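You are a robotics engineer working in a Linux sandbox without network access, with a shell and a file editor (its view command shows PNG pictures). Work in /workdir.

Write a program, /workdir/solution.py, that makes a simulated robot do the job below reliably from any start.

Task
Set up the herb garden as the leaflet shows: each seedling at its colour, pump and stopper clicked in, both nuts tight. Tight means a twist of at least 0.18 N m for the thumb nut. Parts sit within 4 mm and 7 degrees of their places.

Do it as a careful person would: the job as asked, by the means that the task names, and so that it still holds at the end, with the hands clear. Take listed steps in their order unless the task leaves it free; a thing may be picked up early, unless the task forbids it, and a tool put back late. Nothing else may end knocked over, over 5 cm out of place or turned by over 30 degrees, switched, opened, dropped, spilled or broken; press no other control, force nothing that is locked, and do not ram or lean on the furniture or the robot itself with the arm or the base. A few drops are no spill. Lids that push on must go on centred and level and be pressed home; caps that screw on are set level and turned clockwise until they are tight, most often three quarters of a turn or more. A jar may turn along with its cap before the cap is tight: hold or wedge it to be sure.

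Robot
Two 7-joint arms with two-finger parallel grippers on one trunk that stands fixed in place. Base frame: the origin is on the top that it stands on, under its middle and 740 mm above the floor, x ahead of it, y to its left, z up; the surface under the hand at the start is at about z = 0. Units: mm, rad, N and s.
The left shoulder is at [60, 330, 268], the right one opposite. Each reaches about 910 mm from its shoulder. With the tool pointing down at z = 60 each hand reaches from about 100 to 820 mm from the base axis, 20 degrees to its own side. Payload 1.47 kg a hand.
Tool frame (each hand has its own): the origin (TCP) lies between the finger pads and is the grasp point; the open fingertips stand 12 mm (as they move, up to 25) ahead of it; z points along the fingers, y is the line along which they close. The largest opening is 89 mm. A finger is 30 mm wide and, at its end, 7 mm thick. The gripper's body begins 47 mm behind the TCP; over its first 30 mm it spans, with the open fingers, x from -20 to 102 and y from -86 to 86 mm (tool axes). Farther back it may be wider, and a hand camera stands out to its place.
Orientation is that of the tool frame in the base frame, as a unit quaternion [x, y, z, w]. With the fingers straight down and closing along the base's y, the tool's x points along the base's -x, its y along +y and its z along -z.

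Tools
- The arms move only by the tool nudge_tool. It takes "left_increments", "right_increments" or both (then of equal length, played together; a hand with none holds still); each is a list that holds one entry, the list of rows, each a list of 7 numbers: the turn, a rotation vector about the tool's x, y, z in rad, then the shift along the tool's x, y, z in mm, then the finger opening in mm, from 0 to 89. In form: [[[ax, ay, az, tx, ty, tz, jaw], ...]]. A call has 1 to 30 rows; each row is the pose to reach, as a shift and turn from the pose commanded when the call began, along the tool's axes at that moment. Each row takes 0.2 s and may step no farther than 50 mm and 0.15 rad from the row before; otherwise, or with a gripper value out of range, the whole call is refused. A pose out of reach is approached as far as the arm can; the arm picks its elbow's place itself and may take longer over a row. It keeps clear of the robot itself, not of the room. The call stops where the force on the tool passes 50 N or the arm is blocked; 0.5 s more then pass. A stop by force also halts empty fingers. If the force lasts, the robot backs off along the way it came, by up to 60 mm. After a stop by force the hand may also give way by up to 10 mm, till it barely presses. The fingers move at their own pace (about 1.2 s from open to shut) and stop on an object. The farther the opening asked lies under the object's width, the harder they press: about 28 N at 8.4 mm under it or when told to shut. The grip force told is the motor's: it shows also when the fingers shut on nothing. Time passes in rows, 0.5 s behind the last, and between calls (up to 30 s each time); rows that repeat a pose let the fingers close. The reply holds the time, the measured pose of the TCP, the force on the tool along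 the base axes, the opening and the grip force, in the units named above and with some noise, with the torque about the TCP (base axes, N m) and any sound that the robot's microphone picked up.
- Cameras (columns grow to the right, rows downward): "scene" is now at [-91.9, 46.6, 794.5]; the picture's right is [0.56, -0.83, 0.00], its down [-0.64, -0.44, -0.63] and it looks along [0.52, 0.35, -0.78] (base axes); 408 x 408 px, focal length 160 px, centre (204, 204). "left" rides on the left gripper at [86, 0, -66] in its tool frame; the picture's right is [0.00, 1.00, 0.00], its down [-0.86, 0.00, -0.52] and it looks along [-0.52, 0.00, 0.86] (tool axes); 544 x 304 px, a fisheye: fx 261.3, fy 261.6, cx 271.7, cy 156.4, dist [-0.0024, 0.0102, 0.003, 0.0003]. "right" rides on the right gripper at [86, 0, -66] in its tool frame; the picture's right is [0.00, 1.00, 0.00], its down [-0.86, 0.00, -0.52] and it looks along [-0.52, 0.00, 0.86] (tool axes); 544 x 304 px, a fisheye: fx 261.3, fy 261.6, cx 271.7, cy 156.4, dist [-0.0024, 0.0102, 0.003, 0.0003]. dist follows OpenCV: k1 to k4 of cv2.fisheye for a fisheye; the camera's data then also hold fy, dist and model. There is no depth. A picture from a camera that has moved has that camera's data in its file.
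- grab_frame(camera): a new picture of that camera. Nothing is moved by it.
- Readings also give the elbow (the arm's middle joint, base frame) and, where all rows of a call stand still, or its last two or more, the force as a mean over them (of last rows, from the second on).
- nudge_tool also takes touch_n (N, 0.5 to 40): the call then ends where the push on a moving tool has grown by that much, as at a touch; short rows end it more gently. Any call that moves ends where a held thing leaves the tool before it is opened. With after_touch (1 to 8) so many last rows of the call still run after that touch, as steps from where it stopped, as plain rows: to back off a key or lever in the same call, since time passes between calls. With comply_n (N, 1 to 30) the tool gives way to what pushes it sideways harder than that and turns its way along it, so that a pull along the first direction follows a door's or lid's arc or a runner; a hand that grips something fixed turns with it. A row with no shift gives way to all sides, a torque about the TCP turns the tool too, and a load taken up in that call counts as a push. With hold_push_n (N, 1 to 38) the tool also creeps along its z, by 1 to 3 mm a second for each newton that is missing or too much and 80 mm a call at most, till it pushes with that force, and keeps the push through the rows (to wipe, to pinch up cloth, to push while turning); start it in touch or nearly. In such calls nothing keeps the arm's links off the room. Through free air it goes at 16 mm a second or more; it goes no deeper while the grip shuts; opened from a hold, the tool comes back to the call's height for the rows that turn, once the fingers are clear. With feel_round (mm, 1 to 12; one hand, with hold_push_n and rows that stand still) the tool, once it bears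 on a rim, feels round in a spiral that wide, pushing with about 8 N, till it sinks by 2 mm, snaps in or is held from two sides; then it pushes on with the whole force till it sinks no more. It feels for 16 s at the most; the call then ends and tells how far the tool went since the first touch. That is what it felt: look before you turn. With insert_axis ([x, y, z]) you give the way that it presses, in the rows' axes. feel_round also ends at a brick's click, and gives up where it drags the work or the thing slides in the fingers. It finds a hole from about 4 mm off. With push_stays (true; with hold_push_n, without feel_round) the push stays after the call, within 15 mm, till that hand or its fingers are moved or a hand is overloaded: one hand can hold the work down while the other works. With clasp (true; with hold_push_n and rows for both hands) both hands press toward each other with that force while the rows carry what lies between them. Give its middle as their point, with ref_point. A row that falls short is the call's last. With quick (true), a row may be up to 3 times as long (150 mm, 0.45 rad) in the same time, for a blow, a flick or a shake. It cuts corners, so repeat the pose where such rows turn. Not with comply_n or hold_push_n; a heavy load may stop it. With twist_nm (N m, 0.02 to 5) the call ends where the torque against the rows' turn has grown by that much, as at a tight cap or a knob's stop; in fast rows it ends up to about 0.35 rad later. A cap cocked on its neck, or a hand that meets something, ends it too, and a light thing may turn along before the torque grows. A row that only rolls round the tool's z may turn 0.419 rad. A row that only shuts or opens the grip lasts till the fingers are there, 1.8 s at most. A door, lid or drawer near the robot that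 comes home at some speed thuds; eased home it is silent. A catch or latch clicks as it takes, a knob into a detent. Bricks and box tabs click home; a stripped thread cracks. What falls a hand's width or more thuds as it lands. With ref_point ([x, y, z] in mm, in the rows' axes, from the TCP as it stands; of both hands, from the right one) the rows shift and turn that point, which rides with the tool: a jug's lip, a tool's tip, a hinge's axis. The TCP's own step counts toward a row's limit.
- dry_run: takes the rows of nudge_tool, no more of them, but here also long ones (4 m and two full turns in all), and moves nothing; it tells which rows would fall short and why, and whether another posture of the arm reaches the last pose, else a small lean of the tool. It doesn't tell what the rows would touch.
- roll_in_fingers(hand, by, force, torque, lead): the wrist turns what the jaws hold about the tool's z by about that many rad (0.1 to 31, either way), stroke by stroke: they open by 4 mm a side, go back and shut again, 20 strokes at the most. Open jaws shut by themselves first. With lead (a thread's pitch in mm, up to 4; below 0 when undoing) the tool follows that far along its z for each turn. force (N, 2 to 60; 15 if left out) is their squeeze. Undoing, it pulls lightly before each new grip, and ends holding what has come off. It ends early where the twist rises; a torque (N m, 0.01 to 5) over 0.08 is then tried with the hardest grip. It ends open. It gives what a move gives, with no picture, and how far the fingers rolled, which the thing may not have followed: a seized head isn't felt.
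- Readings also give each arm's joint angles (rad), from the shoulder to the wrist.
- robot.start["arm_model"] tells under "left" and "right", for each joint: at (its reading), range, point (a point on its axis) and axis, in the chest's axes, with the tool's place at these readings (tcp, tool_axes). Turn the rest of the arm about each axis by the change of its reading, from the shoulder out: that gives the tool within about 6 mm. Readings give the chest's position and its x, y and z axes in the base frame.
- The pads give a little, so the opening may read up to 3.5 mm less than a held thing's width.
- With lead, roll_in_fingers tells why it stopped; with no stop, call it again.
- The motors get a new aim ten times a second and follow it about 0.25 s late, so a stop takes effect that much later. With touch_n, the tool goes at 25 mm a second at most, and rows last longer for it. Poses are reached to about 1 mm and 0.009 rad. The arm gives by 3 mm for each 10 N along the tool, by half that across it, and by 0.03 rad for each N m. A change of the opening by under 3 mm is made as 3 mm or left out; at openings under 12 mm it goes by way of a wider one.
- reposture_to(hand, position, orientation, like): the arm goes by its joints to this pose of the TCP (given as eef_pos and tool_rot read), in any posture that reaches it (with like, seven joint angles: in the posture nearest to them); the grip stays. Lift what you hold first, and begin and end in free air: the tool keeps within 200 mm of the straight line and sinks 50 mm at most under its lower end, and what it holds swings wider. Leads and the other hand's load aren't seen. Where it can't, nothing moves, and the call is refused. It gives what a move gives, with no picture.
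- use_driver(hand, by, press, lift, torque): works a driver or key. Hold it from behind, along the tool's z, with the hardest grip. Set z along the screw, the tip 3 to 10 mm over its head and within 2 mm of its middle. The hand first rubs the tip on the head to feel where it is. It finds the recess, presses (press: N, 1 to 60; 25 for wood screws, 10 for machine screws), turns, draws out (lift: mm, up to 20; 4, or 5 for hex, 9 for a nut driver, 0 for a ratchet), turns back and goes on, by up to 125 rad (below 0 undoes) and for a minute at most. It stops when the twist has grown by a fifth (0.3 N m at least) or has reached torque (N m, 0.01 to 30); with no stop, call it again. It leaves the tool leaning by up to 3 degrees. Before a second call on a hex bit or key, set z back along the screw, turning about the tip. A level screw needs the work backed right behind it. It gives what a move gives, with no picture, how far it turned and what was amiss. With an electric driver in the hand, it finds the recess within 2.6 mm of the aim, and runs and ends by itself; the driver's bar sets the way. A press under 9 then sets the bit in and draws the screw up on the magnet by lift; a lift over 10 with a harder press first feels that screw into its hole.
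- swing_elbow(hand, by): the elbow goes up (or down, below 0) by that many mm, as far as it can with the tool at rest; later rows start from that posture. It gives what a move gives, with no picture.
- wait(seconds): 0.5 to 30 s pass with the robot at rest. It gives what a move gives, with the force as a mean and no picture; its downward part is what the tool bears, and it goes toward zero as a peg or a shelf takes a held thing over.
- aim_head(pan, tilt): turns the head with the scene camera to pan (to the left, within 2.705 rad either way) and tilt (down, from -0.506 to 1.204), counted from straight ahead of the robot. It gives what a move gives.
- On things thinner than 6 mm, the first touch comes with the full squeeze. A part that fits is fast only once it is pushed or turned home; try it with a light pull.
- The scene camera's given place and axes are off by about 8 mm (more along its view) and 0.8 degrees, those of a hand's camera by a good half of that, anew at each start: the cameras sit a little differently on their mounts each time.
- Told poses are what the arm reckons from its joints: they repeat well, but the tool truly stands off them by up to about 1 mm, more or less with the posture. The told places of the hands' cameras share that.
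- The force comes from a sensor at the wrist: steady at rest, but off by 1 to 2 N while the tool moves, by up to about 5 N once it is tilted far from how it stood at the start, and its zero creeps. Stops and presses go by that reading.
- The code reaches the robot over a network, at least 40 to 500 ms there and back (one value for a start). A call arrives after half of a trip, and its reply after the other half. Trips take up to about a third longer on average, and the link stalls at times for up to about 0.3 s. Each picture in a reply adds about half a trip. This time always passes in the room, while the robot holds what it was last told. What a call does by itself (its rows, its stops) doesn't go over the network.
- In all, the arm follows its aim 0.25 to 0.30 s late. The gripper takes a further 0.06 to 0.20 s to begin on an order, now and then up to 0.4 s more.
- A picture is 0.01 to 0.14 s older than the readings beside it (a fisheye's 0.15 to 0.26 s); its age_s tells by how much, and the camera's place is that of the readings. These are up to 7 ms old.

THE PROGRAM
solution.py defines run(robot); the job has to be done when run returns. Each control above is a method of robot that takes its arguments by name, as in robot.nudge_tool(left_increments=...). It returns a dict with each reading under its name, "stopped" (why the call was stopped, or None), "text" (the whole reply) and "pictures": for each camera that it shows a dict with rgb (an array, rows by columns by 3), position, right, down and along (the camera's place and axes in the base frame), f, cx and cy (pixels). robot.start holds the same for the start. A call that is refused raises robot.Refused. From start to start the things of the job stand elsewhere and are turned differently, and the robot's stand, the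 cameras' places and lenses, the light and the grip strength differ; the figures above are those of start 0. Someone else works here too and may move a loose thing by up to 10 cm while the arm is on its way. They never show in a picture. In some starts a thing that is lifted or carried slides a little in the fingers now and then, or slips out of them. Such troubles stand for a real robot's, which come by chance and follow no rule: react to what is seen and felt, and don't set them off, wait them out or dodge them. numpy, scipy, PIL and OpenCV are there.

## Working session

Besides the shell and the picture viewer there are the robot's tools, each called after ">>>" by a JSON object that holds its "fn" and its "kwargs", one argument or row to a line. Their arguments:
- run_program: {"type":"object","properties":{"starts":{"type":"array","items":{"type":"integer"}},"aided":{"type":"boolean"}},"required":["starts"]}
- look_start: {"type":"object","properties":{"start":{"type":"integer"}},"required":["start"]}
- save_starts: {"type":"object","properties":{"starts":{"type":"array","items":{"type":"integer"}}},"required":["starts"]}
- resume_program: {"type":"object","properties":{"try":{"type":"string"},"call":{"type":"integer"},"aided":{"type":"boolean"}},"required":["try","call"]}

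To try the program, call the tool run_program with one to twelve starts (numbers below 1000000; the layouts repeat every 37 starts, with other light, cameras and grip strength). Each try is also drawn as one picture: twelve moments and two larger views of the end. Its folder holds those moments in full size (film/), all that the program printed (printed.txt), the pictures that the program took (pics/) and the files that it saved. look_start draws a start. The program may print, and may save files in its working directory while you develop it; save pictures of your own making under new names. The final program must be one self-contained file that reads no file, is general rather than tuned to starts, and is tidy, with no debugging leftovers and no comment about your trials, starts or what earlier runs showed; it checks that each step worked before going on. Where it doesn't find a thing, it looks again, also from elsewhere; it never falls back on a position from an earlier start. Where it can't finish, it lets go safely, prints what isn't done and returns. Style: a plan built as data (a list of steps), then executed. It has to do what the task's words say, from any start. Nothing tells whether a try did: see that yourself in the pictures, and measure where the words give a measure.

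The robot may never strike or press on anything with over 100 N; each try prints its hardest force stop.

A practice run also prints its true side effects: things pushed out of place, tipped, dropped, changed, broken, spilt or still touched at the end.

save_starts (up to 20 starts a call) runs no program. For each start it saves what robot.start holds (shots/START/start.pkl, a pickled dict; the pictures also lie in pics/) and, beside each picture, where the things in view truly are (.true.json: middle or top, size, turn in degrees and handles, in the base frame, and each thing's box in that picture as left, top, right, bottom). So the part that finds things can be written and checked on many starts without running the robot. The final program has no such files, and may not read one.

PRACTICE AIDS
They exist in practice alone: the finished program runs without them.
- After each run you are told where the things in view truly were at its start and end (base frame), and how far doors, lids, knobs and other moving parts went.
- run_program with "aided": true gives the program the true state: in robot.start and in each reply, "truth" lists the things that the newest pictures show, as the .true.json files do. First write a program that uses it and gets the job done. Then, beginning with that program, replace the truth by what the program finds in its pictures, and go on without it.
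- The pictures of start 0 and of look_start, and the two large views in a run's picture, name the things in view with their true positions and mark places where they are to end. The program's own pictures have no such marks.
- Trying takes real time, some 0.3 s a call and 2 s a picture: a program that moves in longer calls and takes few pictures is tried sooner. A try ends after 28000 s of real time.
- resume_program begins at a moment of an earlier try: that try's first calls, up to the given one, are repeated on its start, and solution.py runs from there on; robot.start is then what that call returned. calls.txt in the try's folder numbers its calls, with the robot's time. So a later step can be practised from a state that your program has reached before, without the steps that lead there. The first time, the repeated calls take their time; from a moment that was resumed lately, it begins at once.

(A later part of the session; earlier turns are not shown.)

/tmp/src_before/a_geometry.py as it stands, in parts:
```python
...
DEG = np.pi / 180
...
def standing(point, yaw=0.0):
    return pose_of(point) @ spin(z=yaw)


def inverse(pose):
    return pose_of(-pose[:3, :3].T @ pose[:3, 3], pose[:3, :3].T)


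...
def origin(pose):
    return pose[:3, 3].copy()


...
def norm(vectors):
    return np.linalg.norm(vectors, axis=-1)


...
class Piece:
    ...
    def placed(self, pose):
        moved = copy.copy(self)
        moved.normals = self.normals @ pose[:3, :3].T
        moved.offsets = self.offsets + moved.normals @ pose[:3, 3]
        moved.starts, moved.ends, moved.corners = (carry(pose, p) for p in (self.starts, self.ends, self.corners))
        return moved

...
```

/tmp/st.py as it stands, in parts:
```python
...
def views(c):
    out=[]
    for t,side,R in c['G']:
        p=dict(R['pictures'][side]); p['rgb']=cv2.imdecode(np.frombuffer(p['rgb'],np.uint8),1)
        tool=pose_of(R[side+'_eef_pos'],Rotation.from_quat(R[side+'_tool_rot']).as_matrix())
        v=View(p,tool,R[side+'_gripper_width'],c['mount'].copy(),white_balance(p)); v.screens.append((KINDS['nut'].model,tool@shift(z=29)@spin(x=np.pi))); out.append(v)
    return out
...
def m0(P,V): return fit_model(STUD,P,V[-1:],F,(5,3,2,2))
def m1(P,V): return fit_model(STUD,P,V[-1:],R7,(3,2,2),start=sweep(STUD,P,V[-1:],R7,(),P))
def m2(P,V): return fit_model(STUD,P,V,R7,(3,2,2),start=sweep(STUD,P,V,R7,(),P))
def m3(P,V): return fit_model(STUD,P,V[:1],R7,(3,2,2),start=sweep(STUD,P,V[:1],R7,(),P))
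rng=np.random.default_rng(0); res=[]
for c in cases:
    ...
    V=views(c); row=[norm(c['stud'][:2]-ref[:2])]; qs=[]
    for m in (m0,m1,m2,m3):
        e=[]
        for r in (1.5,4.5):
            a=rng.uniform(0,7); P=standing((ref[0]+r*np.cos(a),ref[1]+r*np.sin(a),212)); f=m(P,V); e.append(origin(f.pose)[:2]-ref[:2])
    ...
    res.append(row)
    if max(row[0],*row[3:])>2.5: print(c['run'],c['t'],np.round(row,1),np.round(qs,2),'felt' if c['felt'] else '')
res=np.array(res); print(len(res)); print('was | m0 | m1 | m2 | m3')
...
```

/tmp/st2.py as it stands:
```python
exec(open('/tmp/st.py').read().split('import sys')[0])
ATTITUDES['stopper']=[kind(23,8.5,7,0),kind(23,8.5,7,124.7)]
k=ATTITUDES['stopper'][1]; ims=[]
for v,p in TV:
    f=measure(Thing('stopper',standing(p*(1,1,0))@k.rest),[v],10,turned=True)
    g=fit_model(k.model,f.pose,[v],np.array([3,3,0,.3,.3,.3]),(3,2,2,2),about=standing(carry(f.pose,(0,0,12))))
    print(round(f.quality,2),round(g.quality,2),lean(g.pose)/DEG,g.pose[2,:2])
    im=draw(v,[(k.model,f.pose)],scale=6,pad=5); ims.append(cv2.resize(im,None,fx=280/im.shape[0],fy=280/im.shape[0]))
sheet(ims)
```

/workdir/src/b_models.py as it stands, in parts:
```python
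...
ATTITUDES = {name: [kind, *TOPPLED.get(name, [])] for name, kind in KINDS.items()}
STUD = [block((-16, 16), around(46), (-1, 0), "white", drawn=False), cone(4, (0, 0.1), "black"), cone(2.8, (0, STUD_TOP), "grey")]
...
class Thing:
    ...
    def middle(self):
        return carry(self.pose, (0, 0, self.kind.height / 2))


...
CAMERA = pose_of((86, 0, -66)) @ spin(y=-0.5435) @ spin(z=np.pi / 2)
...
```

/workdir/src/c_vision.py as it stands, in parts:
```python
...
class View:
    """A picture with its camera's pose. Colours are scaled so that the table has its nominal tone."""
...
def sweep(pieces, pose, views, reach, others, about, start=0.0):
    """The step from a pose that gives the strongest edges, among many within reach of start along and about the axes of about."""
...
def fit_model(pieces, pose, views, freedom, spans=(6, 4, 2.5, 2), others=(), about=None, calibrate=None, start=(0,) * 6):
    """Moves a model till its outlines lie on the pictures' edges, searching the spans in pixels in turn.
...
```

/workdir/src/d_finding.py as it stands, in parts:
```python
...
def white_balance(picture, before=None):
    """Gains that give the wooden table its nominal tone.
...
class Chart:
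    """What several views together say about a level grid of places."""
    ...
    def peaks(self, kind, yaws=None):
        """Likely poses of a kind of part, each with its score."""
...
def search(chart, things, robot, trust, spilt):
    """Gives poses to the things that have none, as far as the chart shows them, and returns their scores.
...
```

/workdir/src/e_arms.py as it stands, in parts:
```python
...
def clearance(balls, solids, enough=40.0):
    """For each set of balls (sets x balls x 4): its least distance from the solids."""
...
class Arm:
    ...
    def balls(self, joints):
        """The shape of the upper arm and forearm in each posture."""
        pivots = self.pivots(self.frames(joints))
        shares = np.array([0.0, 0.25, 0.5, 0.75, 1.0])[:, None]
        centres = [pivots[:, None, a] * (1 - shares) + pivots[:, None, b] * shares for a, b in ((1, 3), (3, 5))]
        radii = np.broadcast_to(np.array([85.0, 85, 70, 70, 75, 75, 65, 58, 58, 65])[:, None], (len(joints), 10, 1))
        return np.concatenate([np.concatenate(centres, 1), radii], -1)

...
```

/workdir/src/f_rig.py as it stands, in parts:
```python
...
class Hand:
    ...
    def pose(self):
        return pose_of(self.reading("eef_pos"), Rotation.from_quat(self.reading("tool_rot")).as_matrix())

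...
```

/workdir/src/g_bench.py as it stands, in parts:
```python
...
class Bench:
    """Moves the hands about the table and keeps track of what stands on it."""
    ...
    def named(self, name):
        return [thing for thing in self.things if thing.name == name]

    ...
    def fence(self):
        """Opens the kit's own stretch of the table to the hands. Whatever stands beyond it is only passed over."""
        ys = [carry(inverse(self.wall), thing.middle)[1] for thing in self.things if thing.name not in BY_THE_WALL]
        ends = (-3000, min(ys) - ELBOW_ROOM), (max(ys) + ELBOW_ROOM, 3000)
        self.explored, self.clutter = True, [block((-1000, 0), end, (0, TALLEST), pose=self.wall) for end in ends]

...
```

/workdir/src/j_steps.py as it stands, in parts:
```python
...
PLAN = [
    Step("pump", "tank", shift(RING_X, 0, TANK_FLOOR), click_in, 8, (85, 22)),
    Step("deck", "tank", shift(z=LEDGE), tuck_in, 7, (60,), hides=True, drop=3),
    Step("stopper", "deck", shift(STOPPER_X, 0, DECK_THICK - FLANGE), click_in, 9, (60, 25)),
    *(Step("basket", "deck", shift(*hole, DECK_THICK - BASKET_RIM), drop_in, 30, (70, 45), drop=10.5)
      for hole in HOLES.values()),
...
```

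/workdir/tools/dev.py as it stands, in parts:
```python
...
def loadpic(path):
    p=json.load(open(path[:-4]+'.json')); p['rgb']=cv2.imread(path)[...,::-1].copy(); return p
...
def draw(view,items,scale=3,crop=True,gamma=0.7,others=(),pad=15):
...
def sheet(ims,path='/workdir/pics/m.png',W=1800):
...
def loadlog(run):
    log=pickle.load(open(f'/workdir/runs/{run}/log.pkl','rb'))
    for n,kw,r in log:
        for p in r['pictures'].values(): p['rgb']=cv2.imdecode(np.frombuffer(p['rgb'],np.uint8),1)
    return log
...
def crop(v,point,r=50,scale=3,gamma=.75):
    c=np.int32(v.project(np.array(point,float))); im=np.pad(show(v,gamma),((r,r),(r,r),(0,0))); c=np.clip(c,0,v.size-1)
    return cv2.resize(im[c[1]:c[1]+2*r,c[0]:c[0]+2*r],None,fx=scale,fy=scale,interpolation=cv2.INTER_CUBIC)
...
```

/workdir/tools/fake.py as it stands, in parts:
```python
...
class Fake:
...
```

```bash
cd /workdir; python3 - <<'E'
s=open('/tmp/st.py').read()
s=s.replace("def m1(P,V): return fit_model(STUD,P,V[-1:],R7,(3,2,2),start=sweep(STUD,P,V[-1:],R7,(),P))",
"""def m1(P,V): return fit_model(STUD,P,V,F,(5,3,2,2))""")
s=s.replace("def m3(P,V): return fit_model(STUD,P,V[:1],R7,(3,2,2),start=sweep(STUD,P,V[:1],R7,(),P))",
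"""def m3(P,V):
    near,far=m1(P,V),m2(P,V); return far if far.quality>near.quality+0.1 else near""")
s+="""
Q=np.array([m2(standing((*c['nut'][:2],212)),views(c)).quality for c in cases]); print(np.sort(Q)[:10],np.median(Q))
c=[c for c in cases if c['run']=='032_start34' and c['t']==1285][0]; V=views(c); ims=[]
for P in (standing((*c['nut'][:2],212)),m2(standing((*c['nut'][:2],212)),V).pose):
    print(fit_model(STUD,P,V,F/4,(2,2)).quality)
    for v in V: ims.append(draw(v,[(STUD,P)],scale=7,pad=18))
sheet(ims)
"""
open('/tmp/st2.py','w').write(s)
E
rm -f pics/m.png; python3 /tmp/st2.py
```

```text
above [0.2, 0.3, 0.3, 0.4, 0.4, 0.4, 0.5, 2.8]
021_start3 1223.0 [1.1 1.2 3.5 0.8 3.4 0.8 0.8 0.9 1. ] [0.34 0.19 0.68 0.66] 
021_start3 1528.0 [1.  1.  3.8 0.9 4.8 0.9 0.9 0.9 0.9] [0.26 0.38 0.64 0.64] 
021_start5 1530.0 [0.7 0.7 2.6 0.6 4.8 0.6 0.6 0.6 0.6] [0.3  0.3  0.63 0.63] 
022_start15 1139.0 [1.4 1.5 5.9 1.5 5.1 1.5 1.6 1.5 1.5] [0.26 0.23 0.72 0.72] 
022_start15 1352.0 [2.  0.3 5.1 0.3 6.5 0.3 0.3 0.3 0.3] [0.31 0.3  0.65 0.65] felt
022_start18 1398.0 [1.1 0.5 4.3 1.  5.8 1.  1.  1.  0.9] [0.26 0.46 0.61 0.61] 
022_start7 1051.0 [1.1 0.7 2.5 0.8 4.4 0.9 0.9 1.8 0.9] [0.7  0.28 0.68 0.68] 
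022_start7 1267.0 [0.4 0.5 5.2 0.1 3.3 0.1 0.2 0.2 0.1] [0.51 0.43 0.57 0.56] 
024_start11 1238.0 [0.9 0.8 4.7 0.7 3.4 0.8 0.8 0.7 0.9] [0.34 0.15 0.72 0.72] 
024_start11 1456.0 [2.4 0.9 3.  0.9 3.6 0.8 0.9 0.8 0.9] [0.62 0.23 0.59 0.59] felt
024_start13 1264.0 [1.2 0.6 4.1 0.6 4.2 0.8 0.7 0.7 0.7] [0.35 0.28 0.66 0.66] 
024_start14 1014.0 [0.8 0.8 4.4 0.7 4.4 0.7 0.7 0.6 0.7] [0.33 0.29 0.6  0.6 ] 
024_start14 1234.0 [1.3 1.2 5.  1.3 4.9 1.5 1.4 1.1 1.7] [0.34 0.19 0.55 0.44] 
026_start0 1136.0 [0.4 0.3 5.9 0.2 4.1 0.3 0.3 0.3 0.3] [0.34 0.31 0.72 0.73] 
026_start0 1358.0 [2.6 2.5 5.6 2.3 2.8 2.6 2.7 2.6 2.7] [0.33 0.69 0.7  0.7 ] felt
026_start10 1004.0 [0.8 0.8 3.7 0.4 3.1 0.5 0.5 0.4 0.5] [0.36 0.24 0.64 0.64] felt
026_start17 1214.0 [1.  0.9 1.  0.9 3.8 0.9 0.9 0.9 0.9] [0.67 0.39 0.62 0.62] 
026_start19 1239.0 [3.3 1.1 5.5 2.  4.9 2.4 2.2 2.1 2.4] [0.25 0.3  0.62 0.61] 
026_start2 1053.0 [0.8 0.9 4.5 0.8 4.2 0.8 0.8 0.8 0.8] [0.26 0.35 0.59 0.59] 
026_start2 1275.0 [0.5 0.2 3.9 0.4 4.1 0.4 0.4 0.4 0.4] [0.37 0.3  0.65 0.65] 
027_start16 1044.0 [0.9 0.8 5.1 0.5 5.7 0.5 0.4 0.4 0.5] [0.41 0.3  0.61 0.61] 
027_start16 1280.0 [0.9 0.9 5.5 0.9 4.6 0.9 0.9 0.9 0.9] [0.34 0.34 0.6  0.6 ] 
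027_start20 1162.0 [2.6 1.4 4.1 2.2 2.5 2.3 2.2 2.2 2.2] [0.35 0.59 0.6  0.6 ] 
027_start22 1458.0 [0.3 0.2 2.5 0.1 4.2 0.1 0.1 0.2 0.1] [0.48 0.29 0.67 0.67] 
027_start24 1104.0 [1.5 1.3 4.  1.2 4.8 1.2 1.3 1.2 1.2] [0.26 0.27 0.67 0.67] 
029_start26 1396.0 [0.8 0.4 6.9 1.4 5.1 1.3 1.3 1.2 1.3] [0.35 0.24 0.56 0.56] felt
029_start28 1091.0 [1.2 0.8 4.6 1.3 3.4 1.3 1.3 1.1 1.3] [0.34 0.37 0.62 0.62] 
029_start28 1372.0 [1.2 1.1 4.6 0.8 6.4 0.8 0.8 0.8 0.8] [0.29 0.28 0.66 0.66] 
029_start29 1398.0 [0.6 0.6 1.1 0.5 3.9 0.5 0.5 0.5 0.4] [0.64 0.29 0.66 0.64] 
029_start29 1710.0 [0.7 0.7 4.7 0.7 2.7 0.7 0.7 0.7 0.7] [0.34 0.39 0.74 0.74] 
029_start30 1493.0 [0.6 0.6 6.  0.9 4.8 0.9 0.9 0.9 1.1] [0.3  0.21 0.61 0.6 ] 
030_start21 1170.0 [1.7 1.9 1.9 1.1 3.3 1.4 1.4 1.4 1.4] [0.54 0.28 0.52 0.52] 
030_start21 1414.0 [1.1 0.2 2.4 0.1 4.5 2.1 2.1 0.2 2.1] [0.36 0.34 0.4  0.4 ] 
030_start31 1663.0 [2.9 1.6 2.9 2.7 2.9 2.8 2.8 2.7 2.8] [0.73 0.69 0.69 0.7 ] 
030_start31 1891.0 [1.2 1.1 6.2 1.1 3.6 1.1 1.1 1.1 1.2] [0.32 0.33 0.65 0.64] 
030_start32 2178.0 [1.3 1.2 1.5 1.  3.7 1.2 1.2 1.2 1.3] [0.78 0.24 0.74 0.73] 
030_start32 2399.0 [3.5 1.7 4.4 3.1 3.4 3.2 3.2 2.6 3.2] [0.31 0.71 0.71 0.71] felt
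030_start33 1560.0 [0.3 0.3 3.8 0.4 4.4 0.4 0.4 0.4 0.4] [0.35 0.29 0.64 0.64] 
030_start33 1810.0 [0.5 0.4 2.5 0.4 5.8 0.4 0.4 0.4 0.4] [0.37 0.2  0.56 0.56] felt
032_start1 1251.0 [5.5 1.1 3.6 1.  1.1 1.  1.  0.9 1. ] [0.18 0.64 0.65 0.65] felt
032_start23 1222.0 [0.8 0.8 3.  1.  4.5 1.  0.9 1.  1. ] [0.33 0.32 0.53 0.53] 
032_start23 1444.0 [0.6 0.6 5.6 1.1 6.3 1.2 1.2 1.1 1.4] [0.32 0.31 0.56 0.53] 
032_start27 1696.0 [0.1 0.2 3.4 0.2 4.2 0.1 0.1 0.1 0.1] [0.49 0.3  0.7  0.7 ] 
032_start34 1285.0 [0.6 0.6 4.7 0.6 4.7 4.4 4.4 0.5 4.3] [0.25 0.37 0.34 0.34] 
033_start35 1216.0 [0.9 0.8 2.  0.8 5.5 0.8 0.8 0.8 0.8] [0.47 0.19 0.55 0.55] 
033_start35 1453.0 [0.3 0.3 3.9 0.2 4.  0.3 0.3 0.3 0.4] [0.32 0.21 0.65 0.64] 
033_start41 1325.0 [0.9 0.9 4.9 0.9 5.3 0.9 0.9 0.9 0.9] [0.34 0.29 0.73 0.73] 
033_start45 1778.0 [0.8 0.7 5.9 0.7 6.6 0.7 0.7 0.6 0.7] [0.39 0.32 0.67 0.67] felt
033_start46 1323.0 [0.9 0.8 4.3 0.8 4.7 0.9 0.9 0.9 0.9] [0.19 0.26 0.68 0.68] 
033_start46 1555.0 [0.4 0.4 4.  0.4 6.  0.4 0.5 0.4 0.4] [0.25 0.43 0.58 0.58] 
033_start50 1511.0 [1.6 1.6 4.5 1.2 3.8 1.2 1.2 1.3 1.1] [0.24 0.38 0.59 0.6 ] 
033_start50 1737.0 [1.  0.8 6.2 0.8 5.8 1.1 1.  1.  1. ] [0.26 0.25 0.58 0.58] 
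033_start80 1549.0 [1.6 1.6 2.9 1.4 5.9 1.5 1.5 1.5 1.5] [0.13 0.23 0.69 0.69] felt
033_start80 1803.0 [0.7 0.6 1.7 0.6 6.4 0.6 0.6 0.6 0.6] [0.5  0.15 0.56 0.56] 
034_start44 1516.0 [1.3 1.4 2.  1.  4.2 1.  1.  1.  1. ] [0.67 0.31 0.72 0.72] 
034_start54 1093.0 [0.7 0.7 6.4 0.7 5.4 0.7 0.7 0.7 0.8] [0.29 0.39 0.74 0.74] 
034_start54 1316.0 [1.1 0.9 4.3 1.  7.5 1.  1.  1.  1. ] [0.34 0.34 0.6  0.6 ] 
034_start74 1141.0 [0.4 0.5 4.6 0.7 6.1 0.7 0.7 0.6 0.7] [0.36 0.36 0.63 0.63] 
034_start74 1360.0 [2.6 2.3 3.5 2.1 4.3 2.4 2.3 2.9 2.3] [0.22 0.21 0.67 0.67] felt
034_start83 1531.0 [1.1 1.  3.4 0.9 6.  0.8 0.9 0.7 0.8] [0.22 0.15 0.59 0.59] 
041_start1033 1346.0 [0.9 0.9 3.4 1.  2.7 1.  0.9 0.8 1.1] [0.34 0.52 0.6  0.59] 
041_start1033 1569.0 [5.1 1.1 4.  1.3 4.  1.3 1.3 1.2 1.5] [0.31 0.33 0.62 0.62] felt
94
was | m0 | m1 | m2 | m3
50 [0.9  0.81 3.9  0.83 3.67 0.86 0.86 0.79 0.89]
80 [1.44 1.25 5.03 1.23 4.98 1.29 1.26 1.2  1.43]
95 [2.72 1.63 5.97 2.06 6.32 2.43 2.27 2.16 2.35]
100 [5.46 2.51 6.92 3.15 7.51 4.37 4.38 2.93 4.34]
[0.34 0.39 0.42 0.5  0.52 0.52 0.52 0.53 0.53 0.54] 0.6210229566572737
0.5641925620633998
0.3373614654318638
```

View /workdir/pics/m.png

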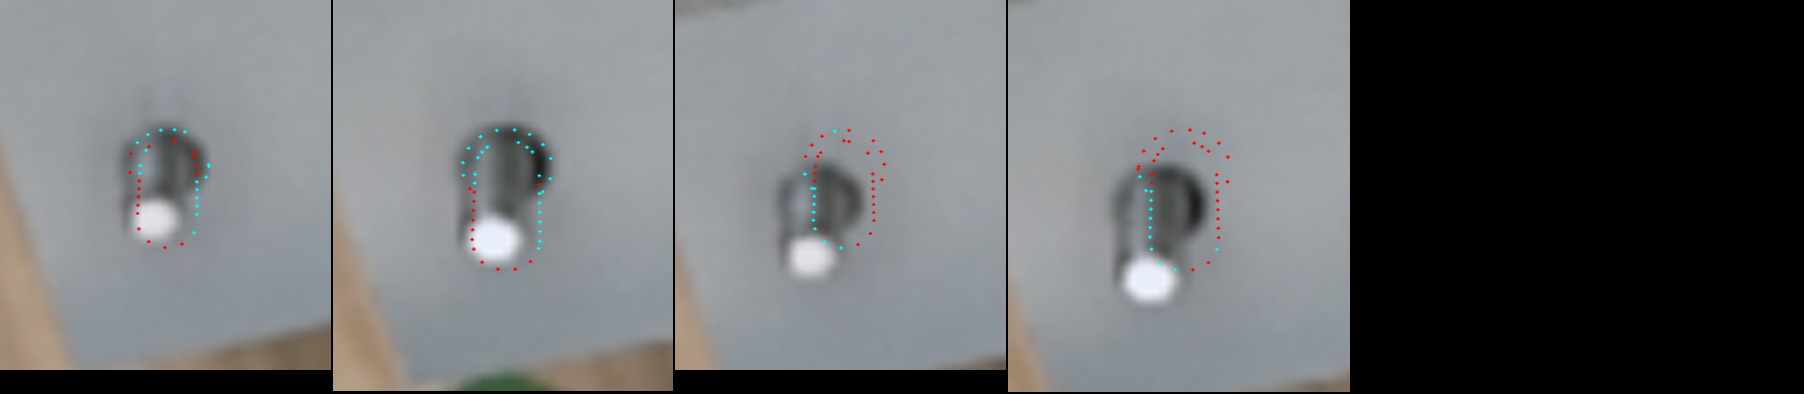

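```bash
cd /workdir; python3 - <<'E'
s=open('/tmp/st.py').read()
s=s.replace("def m3(P,V): return fit_model(STUD,P,V[:1],R7,(3,2,2),start=sweep(STUD,P,V[:1],R7,(),P))",
"""def m3(P,V):
    return max((fit_model(STUD,P,V,R7,(4,3,2,2),start=(x,y,0,0,0,0)) for x,y in itertools.product((-6,-3,0,3,6),repeat=2)),key=lambda f:f.quality)""")
s=s.replace("(m0,m1,m2,m3)","(m3,)").replace("max(row[0],*row[3:])>2.5","max(row[1:])>2.2 or qs[0]<.5").replace("(1.5,4.5)","(1.5,6)")
open('/tmp/st2.py','w').write(s)
E
time python3 /tmp/st2.py
```

```text
above [0.2, 0.3, 0.3, 0.4, 0.4, 0.4, 0.5, 2.8]
022_start7 1051.0 [1.1 2.3 2.2] [0.7] 
024_start11 1456.0 [2.4 2.3 2.3] [0.63] felt
026_start0 1358.0 [2.6 2.6 2.6] [0.7] felt
026_start17 1431.0 [2.4 2.2 2.2] [0.53] 
026_start19 1239.0 [3.3 2.  2.5] [0.62] 
030_start31 1663.0 [2.9 2.8 2.8] [0.69] 
030_start32 2399.0 [3.5 3.2 3.3] [0.71] felt
034_start74 1360.0 [2.6 2.7 2.8] [0.68] felt
94
was | m0 | m1 | m2 | m3
50 [0.9  0.83 0.82]
80 [1.44 1.29 1.28]
95 [2.72 2.28 2.38]
100 [5.46 3.24 3.26]
real	0m53.146s
user	0m52.850s
sys	0m0.488s
```

```bash
cd /workdir; cat > /tmp/b.py <<'E'
exec(open('/workdir/tools/dev.py').read()); exec(open('/workdir/tools/fake.py').read())
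import base64
log=loadlog('041_start1033')
def garden(b,T,L):
    b.named('tank')[0].pose=T; used=set()
    for s in PLAN[:-2]:
        base=b.named(s.base)[0]; t=[t for t in b.named(s.part) if t not in used][0]; used.add(t); t.pose=base.pose@s.seat; t.base=base
def bench():
    f=Fake(1033%37); f.start=log[0][2]; b=Bench(f)
    poses,mounts,spots=pickle.loads(base64.b64decode(list(eval('{'+open('/workdir/runs/041_start1033/cache.txt').read()+'}').values())[0]))[:3]
    for t,p in zip(b.things,poses): t.pose=p
    for h,m in zip(b.hands,mounts): h.mount[:]=m
    b.spots=spots.astype(float); b.fence(); return b
if __name__=='__main__' and len(sys.argv)==1:
    b=bench(); garden(b,standing((393,342,0),-53*DEG),None); h=b.hands[0]
    for i in (823,824):
        J=np.array(log[i][2]['left_joint angles']); B=h.arm.balls(J[None])[0]
        print(i,J,log[i][2]['left_elbow'])
        for t in b.things:
            d=np.array([clearance(B[None,j:j+1],[p.placed(t.pose) for p in t.kind.hull])[0] for j in range(len(B))])
            if d.min()<30: print(t.name,d.argmin(),d.min().round(1),B[d.argmin()])
    print(len(B)); 
    # search in try 040
    b=bench(); garden(b,standing((389.5,347,0),-52*DEG),None); nuts=b.named('nut'); nut=min(nuts,key=lambda t:abs(t.middle[1]+32)); nut.pose=None
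    V=[]
    for n in ['708_left','711_left','715_left','718_left','722_left','728_left','736_left','744_right']:
        p=loadpic(f'/workdir/runs/040_start1033/pics/{n}.png'); h=b.hands[n.endswith('right')]; tool=View(p).told@inverse(CAMERA); V.append(View(p,tool,43,h.mount,white_balance(p)))
    for m in (2,5,8):
        ch=Chart(V[:m],b.wall,*b.area,4.0); nut.pose=None; sc=search(ch,b.things,b.fixed,lambda p:1,True); print(m,[(t.name,t.middle,s) for t,s in sc.items()])
        for kind in ATTITUDES['nut']: print('  ',kind.tilt,[(round(float(s),2),origin(p).round()) for s,p in ch.peaks(kind)])
        ch=Chart(V[:m],b.wall,*b.area,4.0)
        for kind in ATTITUDES['nut']: print('  raw',kind.tilt,[(round(float(s),2),origin(p).round()) for s,p in ch.peaks(kind) if norm(origin(p)[:2]-(514,202))<40])
    ims=[crop(v,(514,202,13),30,3) for v in V]; sheet(ims)
E
python3 /tmp/b.py; grep -n 'def balls' -A16 src/e_arms.py | sed -n 18,60p; grep -n 'def tank_hull' -A8 src/b_models.py
```

```text
823 [ 2.84 -1.   -2.12  2.58  0.17 -1.1  -0.93] [323.0, 364.9, 402.1]
824 [ 2.93 -1.03 -2.25  2.54  0.07 -1.14 -0.86] [330.9, 345.9, 389.9]
10
2 [('nut', array([514.47, 202.13,  14.16]), np.float64(0.5789882506780737))]
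   0.0 [(0.05, array([570.,  12.,   0.])), (0.08, array([470., -97.,   0.])), (0.11, array([ 398., -183.,    0.])), (0.06, array([ 428., -151.,    0.])), (0.07, array([557., -53.,   0.])), (0.06, array([616., -21.,   0.])), (0.11, array([671.,  26.,   0.])), (0.06, array([721., -44.,   0.]))]
   90 [(0.07, array([311., 673.,  14.])), (0.08, array([579.,  17.,  14.])), (0.09, array([476., -91.,  14.])), (0.07, array([ 416., -151.,   14.])), (0.13, array([ 405., -195.,   14.])), (0.09, array([551., -47.,  14.])), (0.07, array([634., -27.,  14.])), (0.12, array([672.,  14.,  14.])), (0.07, array([714., -38.,  14.]))]
   180 [(0.06, array([581.,   7.,  19.])), (0.07, array([ 473., -111.,   19.])), (0.09, array([ 395., -197.,   19.])), (0.06, array([ 426., -165.,   19.])), (0.07, array([568., -58.,  19.])), (0.06, array([630., -23.,  19.])), (0.1, array([689.,  20.,  19.]))]
  raw 0.0 [(0.57, array([513., 201.,   0.]))]
  raw 90 [(0.62, array([514., 210.,  14.]))]
  raw 180 [(0.56, array([516., 204.,  19.]))]
5 [('nut', array([514.43, 201.97,  14.16]), np.float64(0.5656293182256121))]
   0.0 [(0.06, array([467., -94.,   0.])), (0.05, array([570.,  12.,   0.])), (0.09, array([ 395., -191.,    0.])), (0.05, array([557., -64.,   0.])), (0.07, array([619., -29.,   0.])), (0.08, array([671.,  26.,   0.])), (0.05, array([721., -44.,   0.]))]
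   90 [(0.06, array([311., 673.,  14.])), (0.06, array([466., -79.,  14.])), (0.08, array([579.,  17.,  14.])), (0.09, array([ 385., -177.,   14.])), (0.05, array([551., -47.,  14.])), (0.05, array([554., -80.,  14.])), (0.09, array([672.,  14.,  14.])), (0.07, array([634., -34.,  14.])), (0.06, array([714., -38.,  14.]))]
   180 [(0.06, array([453., -91.,  19.])), (0.05, array([ 476., -102.,   19.])), (0.07, array([581.,   7.,  19.])), (0.07, array([ 395., -191.,   19.])), (0.05, array([563., -53.,  19.])), (0.05, array([ 407., -231.,   19.])), (0.06, array([ 388., -268.,   19.])), (0.05, array([627., -32.,  19.])), (0.04, array([569., -98.,  19.])), (0.09, array([689.,  20.,  19.]))]
  raw 0.0 [(0.56, array([518., 201.,   0.]))]
  raw 90 [(0.61, array([514., 210.,  14.]))]
  raw 180 [(0.5, array([518., 201.,  19.]))]
8 [('nut', array([514.54, 202.06,  14.16]), np.float64(0.5536944381428321))]
   0.0 [(0.07, array([524., 880.,   0.])), (0.06, array([467., -94.,   0.])), (0.05, array([570.,  12.,   0.])), (0.11, array([ 398., -183.,    0.])), (0.05, array([557., -64.,   0.])), (0.07, array([619., -29.,   0.])), (0.08, array([671.,  26.,   0.])), (0.05, array([721., -44.,   0.]))]
   90 [(0.08, array([519., 889.,  14.])), (0.06, array([466., -79.,  14.])), (0.08, array([579.,  17.,  14.])), (0.11, array([ 388., -174.,   14.])), (0.05, array([551., -47.,  14.])), (0.05, array([554., -80.,  14.])), (0.09, array([672.,  14.,  14.])), (0.07, array([634., -34.,  14.])), (0.06, array([714., -38.,  14.]))]
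   180 [(0.06, array([453., -91.,  19.])), (0.05, array([ 476., -102.,   19.])), (0.07, array([581.,   7.,  19.])), (0.1, array([ 404., -188.,   19.])), (0.05, array([563., -53.,  19.])), (0.05, array([627., -32.,  19.])), (0.04, array([569., -98.,  19.])), (0.09, array([689.,  20.,  19.]))]
  raw 0.0 [(0.55, array([518., 201.,   0.]))]
  raw 90 [(0.6, array([514., 210.,  14.]))]
  raw 180 [(0.49, array([518., 201.,  19.]))]
--
59:    def balls(self, joints):
60-        """The shape of the upper arm and forearm in each posture."""
61-        pivots = self.pivots(self.frames(joints))
62-        shares = np.array([0.0, 0.25, 0.5, 0.75, 1.0])[:, None]
63-        centres = [pivots[:, None, a] * (1 - shares) + pivots[:, None, b] * shares for a, b in ((1, 3), (3, 5))]
64-        radii = np.broadcast_to(np.array([85.0, 85, 70, 70, 75, 75, 65, 58, 58, 65])[:, None], (len(joints), 10, 1))
65-        return np.concatenate([np.concatenate(centres, 1), radii], -1)
66-
67-    def links(self, joints):
68-        """The same shape in one posture, as solids."""
69-        return ball_solids(self.balls(joints[None])[0])
70-
71-    def bearing(self, points):
72-        return np.arctan2(points[..., 1] - self.base[1], points[..., 0] - self.base[0])
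73-
74-    def postures(self, poses, near=None, margin=0.12):
75-        """Joint angles for tool poses and whether they are within reach.
110:def tank_hull():
111-    walls = [block(around(300), (end * 54.2, end * 57.5), (0, TANK_RIM)) for end in ENDS]
112-    walls += [block((end * 147, end * 150), around(115), (0, TANK_RIM)) for end in ENDS]
113-    return walls + [block((end * 150, end * 178), around(28), (0, SOCKET_TOP)) for end in ENDS]
114-
115-
116-@dataclass(eq=False)
117-class Kind:
118-    """What a sort of part looks like, the room that it takes and how it is held.
```

```bash
cd /workdir; ls; wc -l src/*.py; cmp solution.py tools/solution_039.py && echo same039; cat src/j_steps.py
```

```text
__pycache__
dev
old_caches
pics
runs
shots
solution.py
src
start0
surveys
tools
   187 src/a_geometry.py
   278 src/b_models.py
   280 src/c_vision.py
   243 src/d_finding.py
   118 src/e_arms.py
   290 src/f_rig.py
   256 src/g_bench.py
   192 src/h_grasps.py
   215 src/i_job.py
   266 src/j_steps.py
  2325 total
same039
# ---------------------------------------------------------------- the steps of the leaflet

TIGHT = 0.25
PECKS = ((0, 0), (2, 0), (-2, 0), (0, 1.5), (0, -1.5), (4, 0), (-4, 0), (2, 1.5), (-2, -1.5), (2, -1.5), (-2, 1.5))
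ATTEMPTS = 12


def set_in(hand, tool, depth):
    """Lowers the load into a loose seat, feeling for the opening where it catches."""
    for felt, radius in enumerate((4, 4, 7, 0)):
        above = hand.lower(tool, depth + 5)
        if above < -5.5:
            break
        if above < max(3 + depth / 6, 0.4 * depth * (felt > 1)):
            return
        if radius:
            hand.feel(8, radius)
            tool = raised(hand.pose, tool[2, 3] - hand.pose[2, 3])
    raise Trouble(f"the {hand.load.name} does not go in")


def tuck_in(hand, tool, depth):
    """Dips one corner of the deck into the tank, slides it up to the walls and then lays the deck level."""
    seat = tool @ hand.load_pose
    end = -1 if inverse(hand.load_pose)[0, 3] > 0 else 1
    corner = np.array([end * DECK_LONG / 2, -DECK_WIDE / 2, 0])

    def tucked(along, across, height, slant):
        slope = slant * (depth + 3.5)
        return (seat @ shift(*corner + (end * along, -across, height)) @ spin(slope / DECK_WIDE, end * slope / DECK_LONG)
                @ shift(*-corner) @ inverse(hand.load_pose))

    hand.move(tucked(-4, -4, depth + 12, 1), step=10)
    hand.settle(tucked(-4, -4, depth + 12, 1))
    hanging = hand.force[2]
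    if hand.move(tucked(-4, -4, 1.5, 1), step=3, touch_n=4):
        raise Trouble("the deck does not go in")
    note("dipped", hand, tucked(-4, -4, 1.5, 1))
    hand.move(tucked(3, 2.5, 1.5, 1), step=2)
    note("slid", hand, tucked(3, 2.5, 1.5, 1))
    hand.follow([tucked(2.5, 2, 1.5, slant) for slant in (0.8, 0.6, 0.4, 0.2, 0)] + [tucked(2, 1.5, 0, 0)])
    note("levelled", hand, tucked(2, 1.5, 0, 0))
    if hand.force[2] > hanging + 6:
        raise Trouble("the deck does not go in")


def peck_in(hand, tool, depth):
    """Tries a long load's foot at places round its opening in turn, as feeling round would only tilt it."""
    across = tool[:3, 1]
    for forth, aside in PECKS:
        aim = shift(*forth * np.cross(across, UP) + aside * across) @ tool
        if hand.lower(aim, depth + 4) < depth - 8:
            return set_in(hand, aim, depth)
        hand.rise(5)
    raise Trouble(f"the {hand.load.name} does not go in")


def drop_in(hand, tool, depth):
    """Holds the load well inside its opening, from where it settles by itself."""
    touched = hand.move(raised(tool, depth + 5), step=5, touch_n=5) or hand.move(tool, step=4, touch_n=4)
    note("dropping", hand, tool, touched)
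    if touched and hand.pose[2, 3] > tool[2, 3] + 6:
        raise Trouble(f"the {hand.load.name} does not go in")


def click_in(hand, tool, depth):
    """Presses the load home till it clicks."""
    hand.link.clicked = False
    if hand.lower(tool, depth + 5) > depth - 2.5:
        hand.feel(8, 4)
    hand.press(tool[2, 3] - 7)
    if not hand.link.clicked:
        raise Trouble(f"the {hand.load.name} does not click in")


def tighten(worker, nut):
    """Runs a nut down its stud till it is tight."""
    goal = Goal(nut.pose, headroom(nut.kind), upright=True)
    grasp = worker.approach(best_grasp(worker.bench, [nut], goal, worker.bench.hands, stay=1), goal)
    with grasp.hand.dipping():
        grasp.hand.descend(raised(grasp.tool, 3))
        rolled = grasp.hand.screw(TIGHT)
    if rolled is None:
        raise Missing(nut)


@dataclass
class Step:
    """One part, its seat on a base, how it gets there and from how far above the seat it is guided in.

    looks are the heights for pictures on the way; a part that hides its base has it measured beforehand instead.
    drop is the height at which it is let go of, and mark is a model of what shows the seat itself.
    """
    part: str
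    base: str
    seat: np.ndarray
    fit: Callable
    depth: float
    looks: tuple
    hides: bool = False
    drop: float = 0.0
    mark: list = None
    finish: Callable = None


PLAN = [
    Step("pump", "tank", shift(RING_X, 0, TANK_FLOOR), click_in, 8, (85, 22)),
    Step("deck", "tank", shift(z=LEDGE), tuck_in, 7, (60,), hides=True, drop=3),
    Step("stopper", "deck", shift(STOPPER_X, 0, DECK_THICK - FLANGE), click_in, 9, (60, 25)),
    *(Step("basket", "deck", shift(*hole, DECK_THICK - BASKET_RIM), drop_in, 30, (70, 45), drop=10.5)
      for hole in HOLES.values()),
    *(Step(herb, "deck", shift(*hole, DECK_THICK - BASKET_RIM + BASKET_FLOOR), set_in, 25, (95, 62))
      for herb, hole in HOLES.items()),
    *(Step("post", "tank", shift(end * SOCKET_X, 0, SOCKET_FLOOR), peck_in, 54, (90, 66)) for end in ENDS),
    Step("lamp", "tank", shift(z=SOCKET_FLOOR + POST_SHOULDER), set_in, 28, (90, 60), hides=True),
    *(Step("nut", "lamp", shift(end * SOCKET_X, 0, NUT_SEAT), set_in, 8, (70, 45), drop=6, mark=STUD, finish=tighten)
      for end in ENDS),
]


class Fitting:
    """One step of the plan under way. An attempt goes on from wherever the one before was cut short."""

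    def __init__(self, worker, step):
        self.worker, self.bench, self.step = worker, worker.bench, step
        self.base = self.bench.named(step.base)[0]
        self.hand, self.part, self.finished, self.misses = None, None, False, 0

    @property
    def goal(self):
        return Goal(raised(self.base.pose @ self.step.seat, self.step.drop), self.step.looks[0], self.step.finish is tighten)

    def attempt(self):
        if self.part is None:
            self.hand = self.holder()
            self.place()
        if self.step.finish and not self.finished:
            self.step.finish(self.worker, self.part)
            self.part.pose, self.finished = raised(self.part.pose, -self.step.drop), True
        self.inspect()

    def holder(self):
        """The hand with the part in it. After two misses, or one at a hidden seat, the part is put down and taken anew."""
        for hand in self.bench.hands:
            if hand.load and self.misses < 2:
                return hand
        self.worker.free_hands()
        loose = [thing for thing in self.bench.named(self.step.part) if thing.base is None]
        loose = [thing for thing in loose if thing.askew] or loose
        if self.step.hides:
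            self.preview(loose)
        self.misses = 2
        hand, self.misses = self.worker.fetch(loose, self.goal), 0
        return hand

    def preview(self, loose):
        grasp = best_grasp(self.bench, loose, self.goal, self.bench.hands)
        hand = grasp.hand if grasp else min(self.bench.hands, key=lambda hand: norm(self.base.middle - hand.arm.base))
        if views := self.bench.views_of(hand, self.base, (260, 260)):
            self.worker.locate(self.base, views, 6)

    def place(self):
        step, worker, hand, part = self.step, self.worker, self.hand, self.hand.load
        self.misses += 1
        if (turn := worker.aim(hand, self.goal)) is None:
            self.misses += 1
            raise Trouble(f"the {step.part} cannot reach its place as it is held")
        for height in step.looks:
            worker.hover(hand, self.goal.pose @ turn @ inverse(hand.load_pose), height)
            view = hand.look()
            if not worker.check_load(hand, view):
                raise Trouble(f"the {step.part} has moved in the fingers")
            if not step.hides:
                worker.locate(self.base, [view], 8 if height == step.looks[0] else 3)
        seat = self.goal.pose
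        if step.mark:
            marked = self.base.pose @ shift(*origin(step.seat)[:2], self.base.kind.height)
            fit = fit_model(step.mark, marked, [view], np.array([2.0, 2, 0, 0, 0, 0]), (5, 3, 2, 2))
            note("locate", Thing("stud", marked), fit)
            seat = fit.pose @ inverse(marked) @ seat if fit.quality > SEEN else seat
        tool = seat @ turn @ inverse(hand.load_pose)
        worker.hover(hand, tool, step.looks[-1])
        self.misses += step.hides
        with hand.dipping():
            step.fit(hand, tool, step.depth)
            worker.release(hand, hand.pose @ hand.load_pose)
        self.part, self.finished, part.base = part, False, self.base
        part.pose = raised(seat, 0 if step.finish else -step.drop) @ turn

    def inspect(self):
        """Makes sure by a picture that the part sits in its seat, and where in doubt by more of them."""
        bench, part, hand = self.bench, self.part, self.hand
        hand.rise(40)
        views = [hand.look()]
        for more in ((), (200 + part.kind.reach / 2,) * 2):
            views += bench.views_of(hand, part, more)
            with contextlib.suppress(Missing):
                self.worker.locate(self.base, views, 6)
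            others = bench.scenery(part.middle, part)
            seated = measure(part, views, 3, others)
            note("locate", part, seated)
            if seated.quality > 0.45 and norm(origin(seated.pose) - origin(part.pose)) < 3.5:
                return
        astray = measure(Thing(part.name, part.pose, askew=True), views, 15, others)
        note("locate", part, astray)
        gap = norm(carry(astray.pose, part.kind.corners).mean(0) - carry(part.pose, part.kind.corners).mean(0))
        if max(astray.quality, seated.quality) < SEEN or (gap > 3.5 and astray.quality > seated.quality + 0.1):
            part.pose = astray.pose
            raise Missing(part)

    def recover(self, trouble):
        """Finds what has slipped out of the fingers or is not where it was."""
        for hand in self.bench.hands:
            if hand.load and not hand.holds(hand.load.kind):
                part, seat, hand.load = hand.load, self.base.pose @ self.step.seat, None
                below = origin(hand.pose @ hand.load_pose)
                part.askew = bool(norm((below - origin(seat))[:2]) < 20)
                part.pose = standing(origin(seat) if part.askew else below * (1, 1, 0), heading(hand.pose @ hand.load_pose))
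                hand.grip(part.kind.width + APPROACH_GAP)
                self.bench.seek(part)
        if isinstance(trouble, Missing):
            self.worker.free_hands()
            if trouble.thing is self.part:
                self.part.base, self.part.askew, self.part = None, True, None
            self.bench.doubts.append(trouble.thing.middle)
            self.bench.seek(trouble.thing)
        if self.step.finish and self.part is None:
            self.keep_threaded()

    def keep_threaded(self):
        """Counts a nut that sits on the stud as placed, since lifting it would take the post along."""
        for nut in self.bench.named(self.step.part):
            x, y, z = origin(nut.pose) - origin(self.goal.pose)
            if nut.askew and nut.kind.tilt == 0 and np.hypot(x, y) < 4 and z < 5:
                self.part, self.finished, nut.base, nut.askew, nut.pose = nut, False, self.base, False, self.goal.pose


def persist(attempt, recover=None):
    """Makes attempts till one works."""
    trouble = None
    for _ in range(ATTEMPTS):
        try:
            if trouble and recover:
                recover(trouble)
            return attempt()
        except Trouble as error:
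            trouble = error
            note("TROUBLE", trouble)
            print(f"Trying again: {trouble}")
    raise GiveUp(str(trouble))


def run(robot):
    bench = Bench(robot)
    worker, to_do = Worker(bench), list(PLAN)
    try:
        persist(bench.explore)
        while to_do:
            note("STEP", to_do[0].part)
            fitting = Fitting(worker, to_do[0])
            persist(fitting.attempt, fitting.recover)
            to_do.pop(0)
    except GiveUp as reason:
        print(f"Stopped, as {reason}. Not done: {', '.join(step.part for step in to_do)}.")
    finally:
        worker.stand_down()
```

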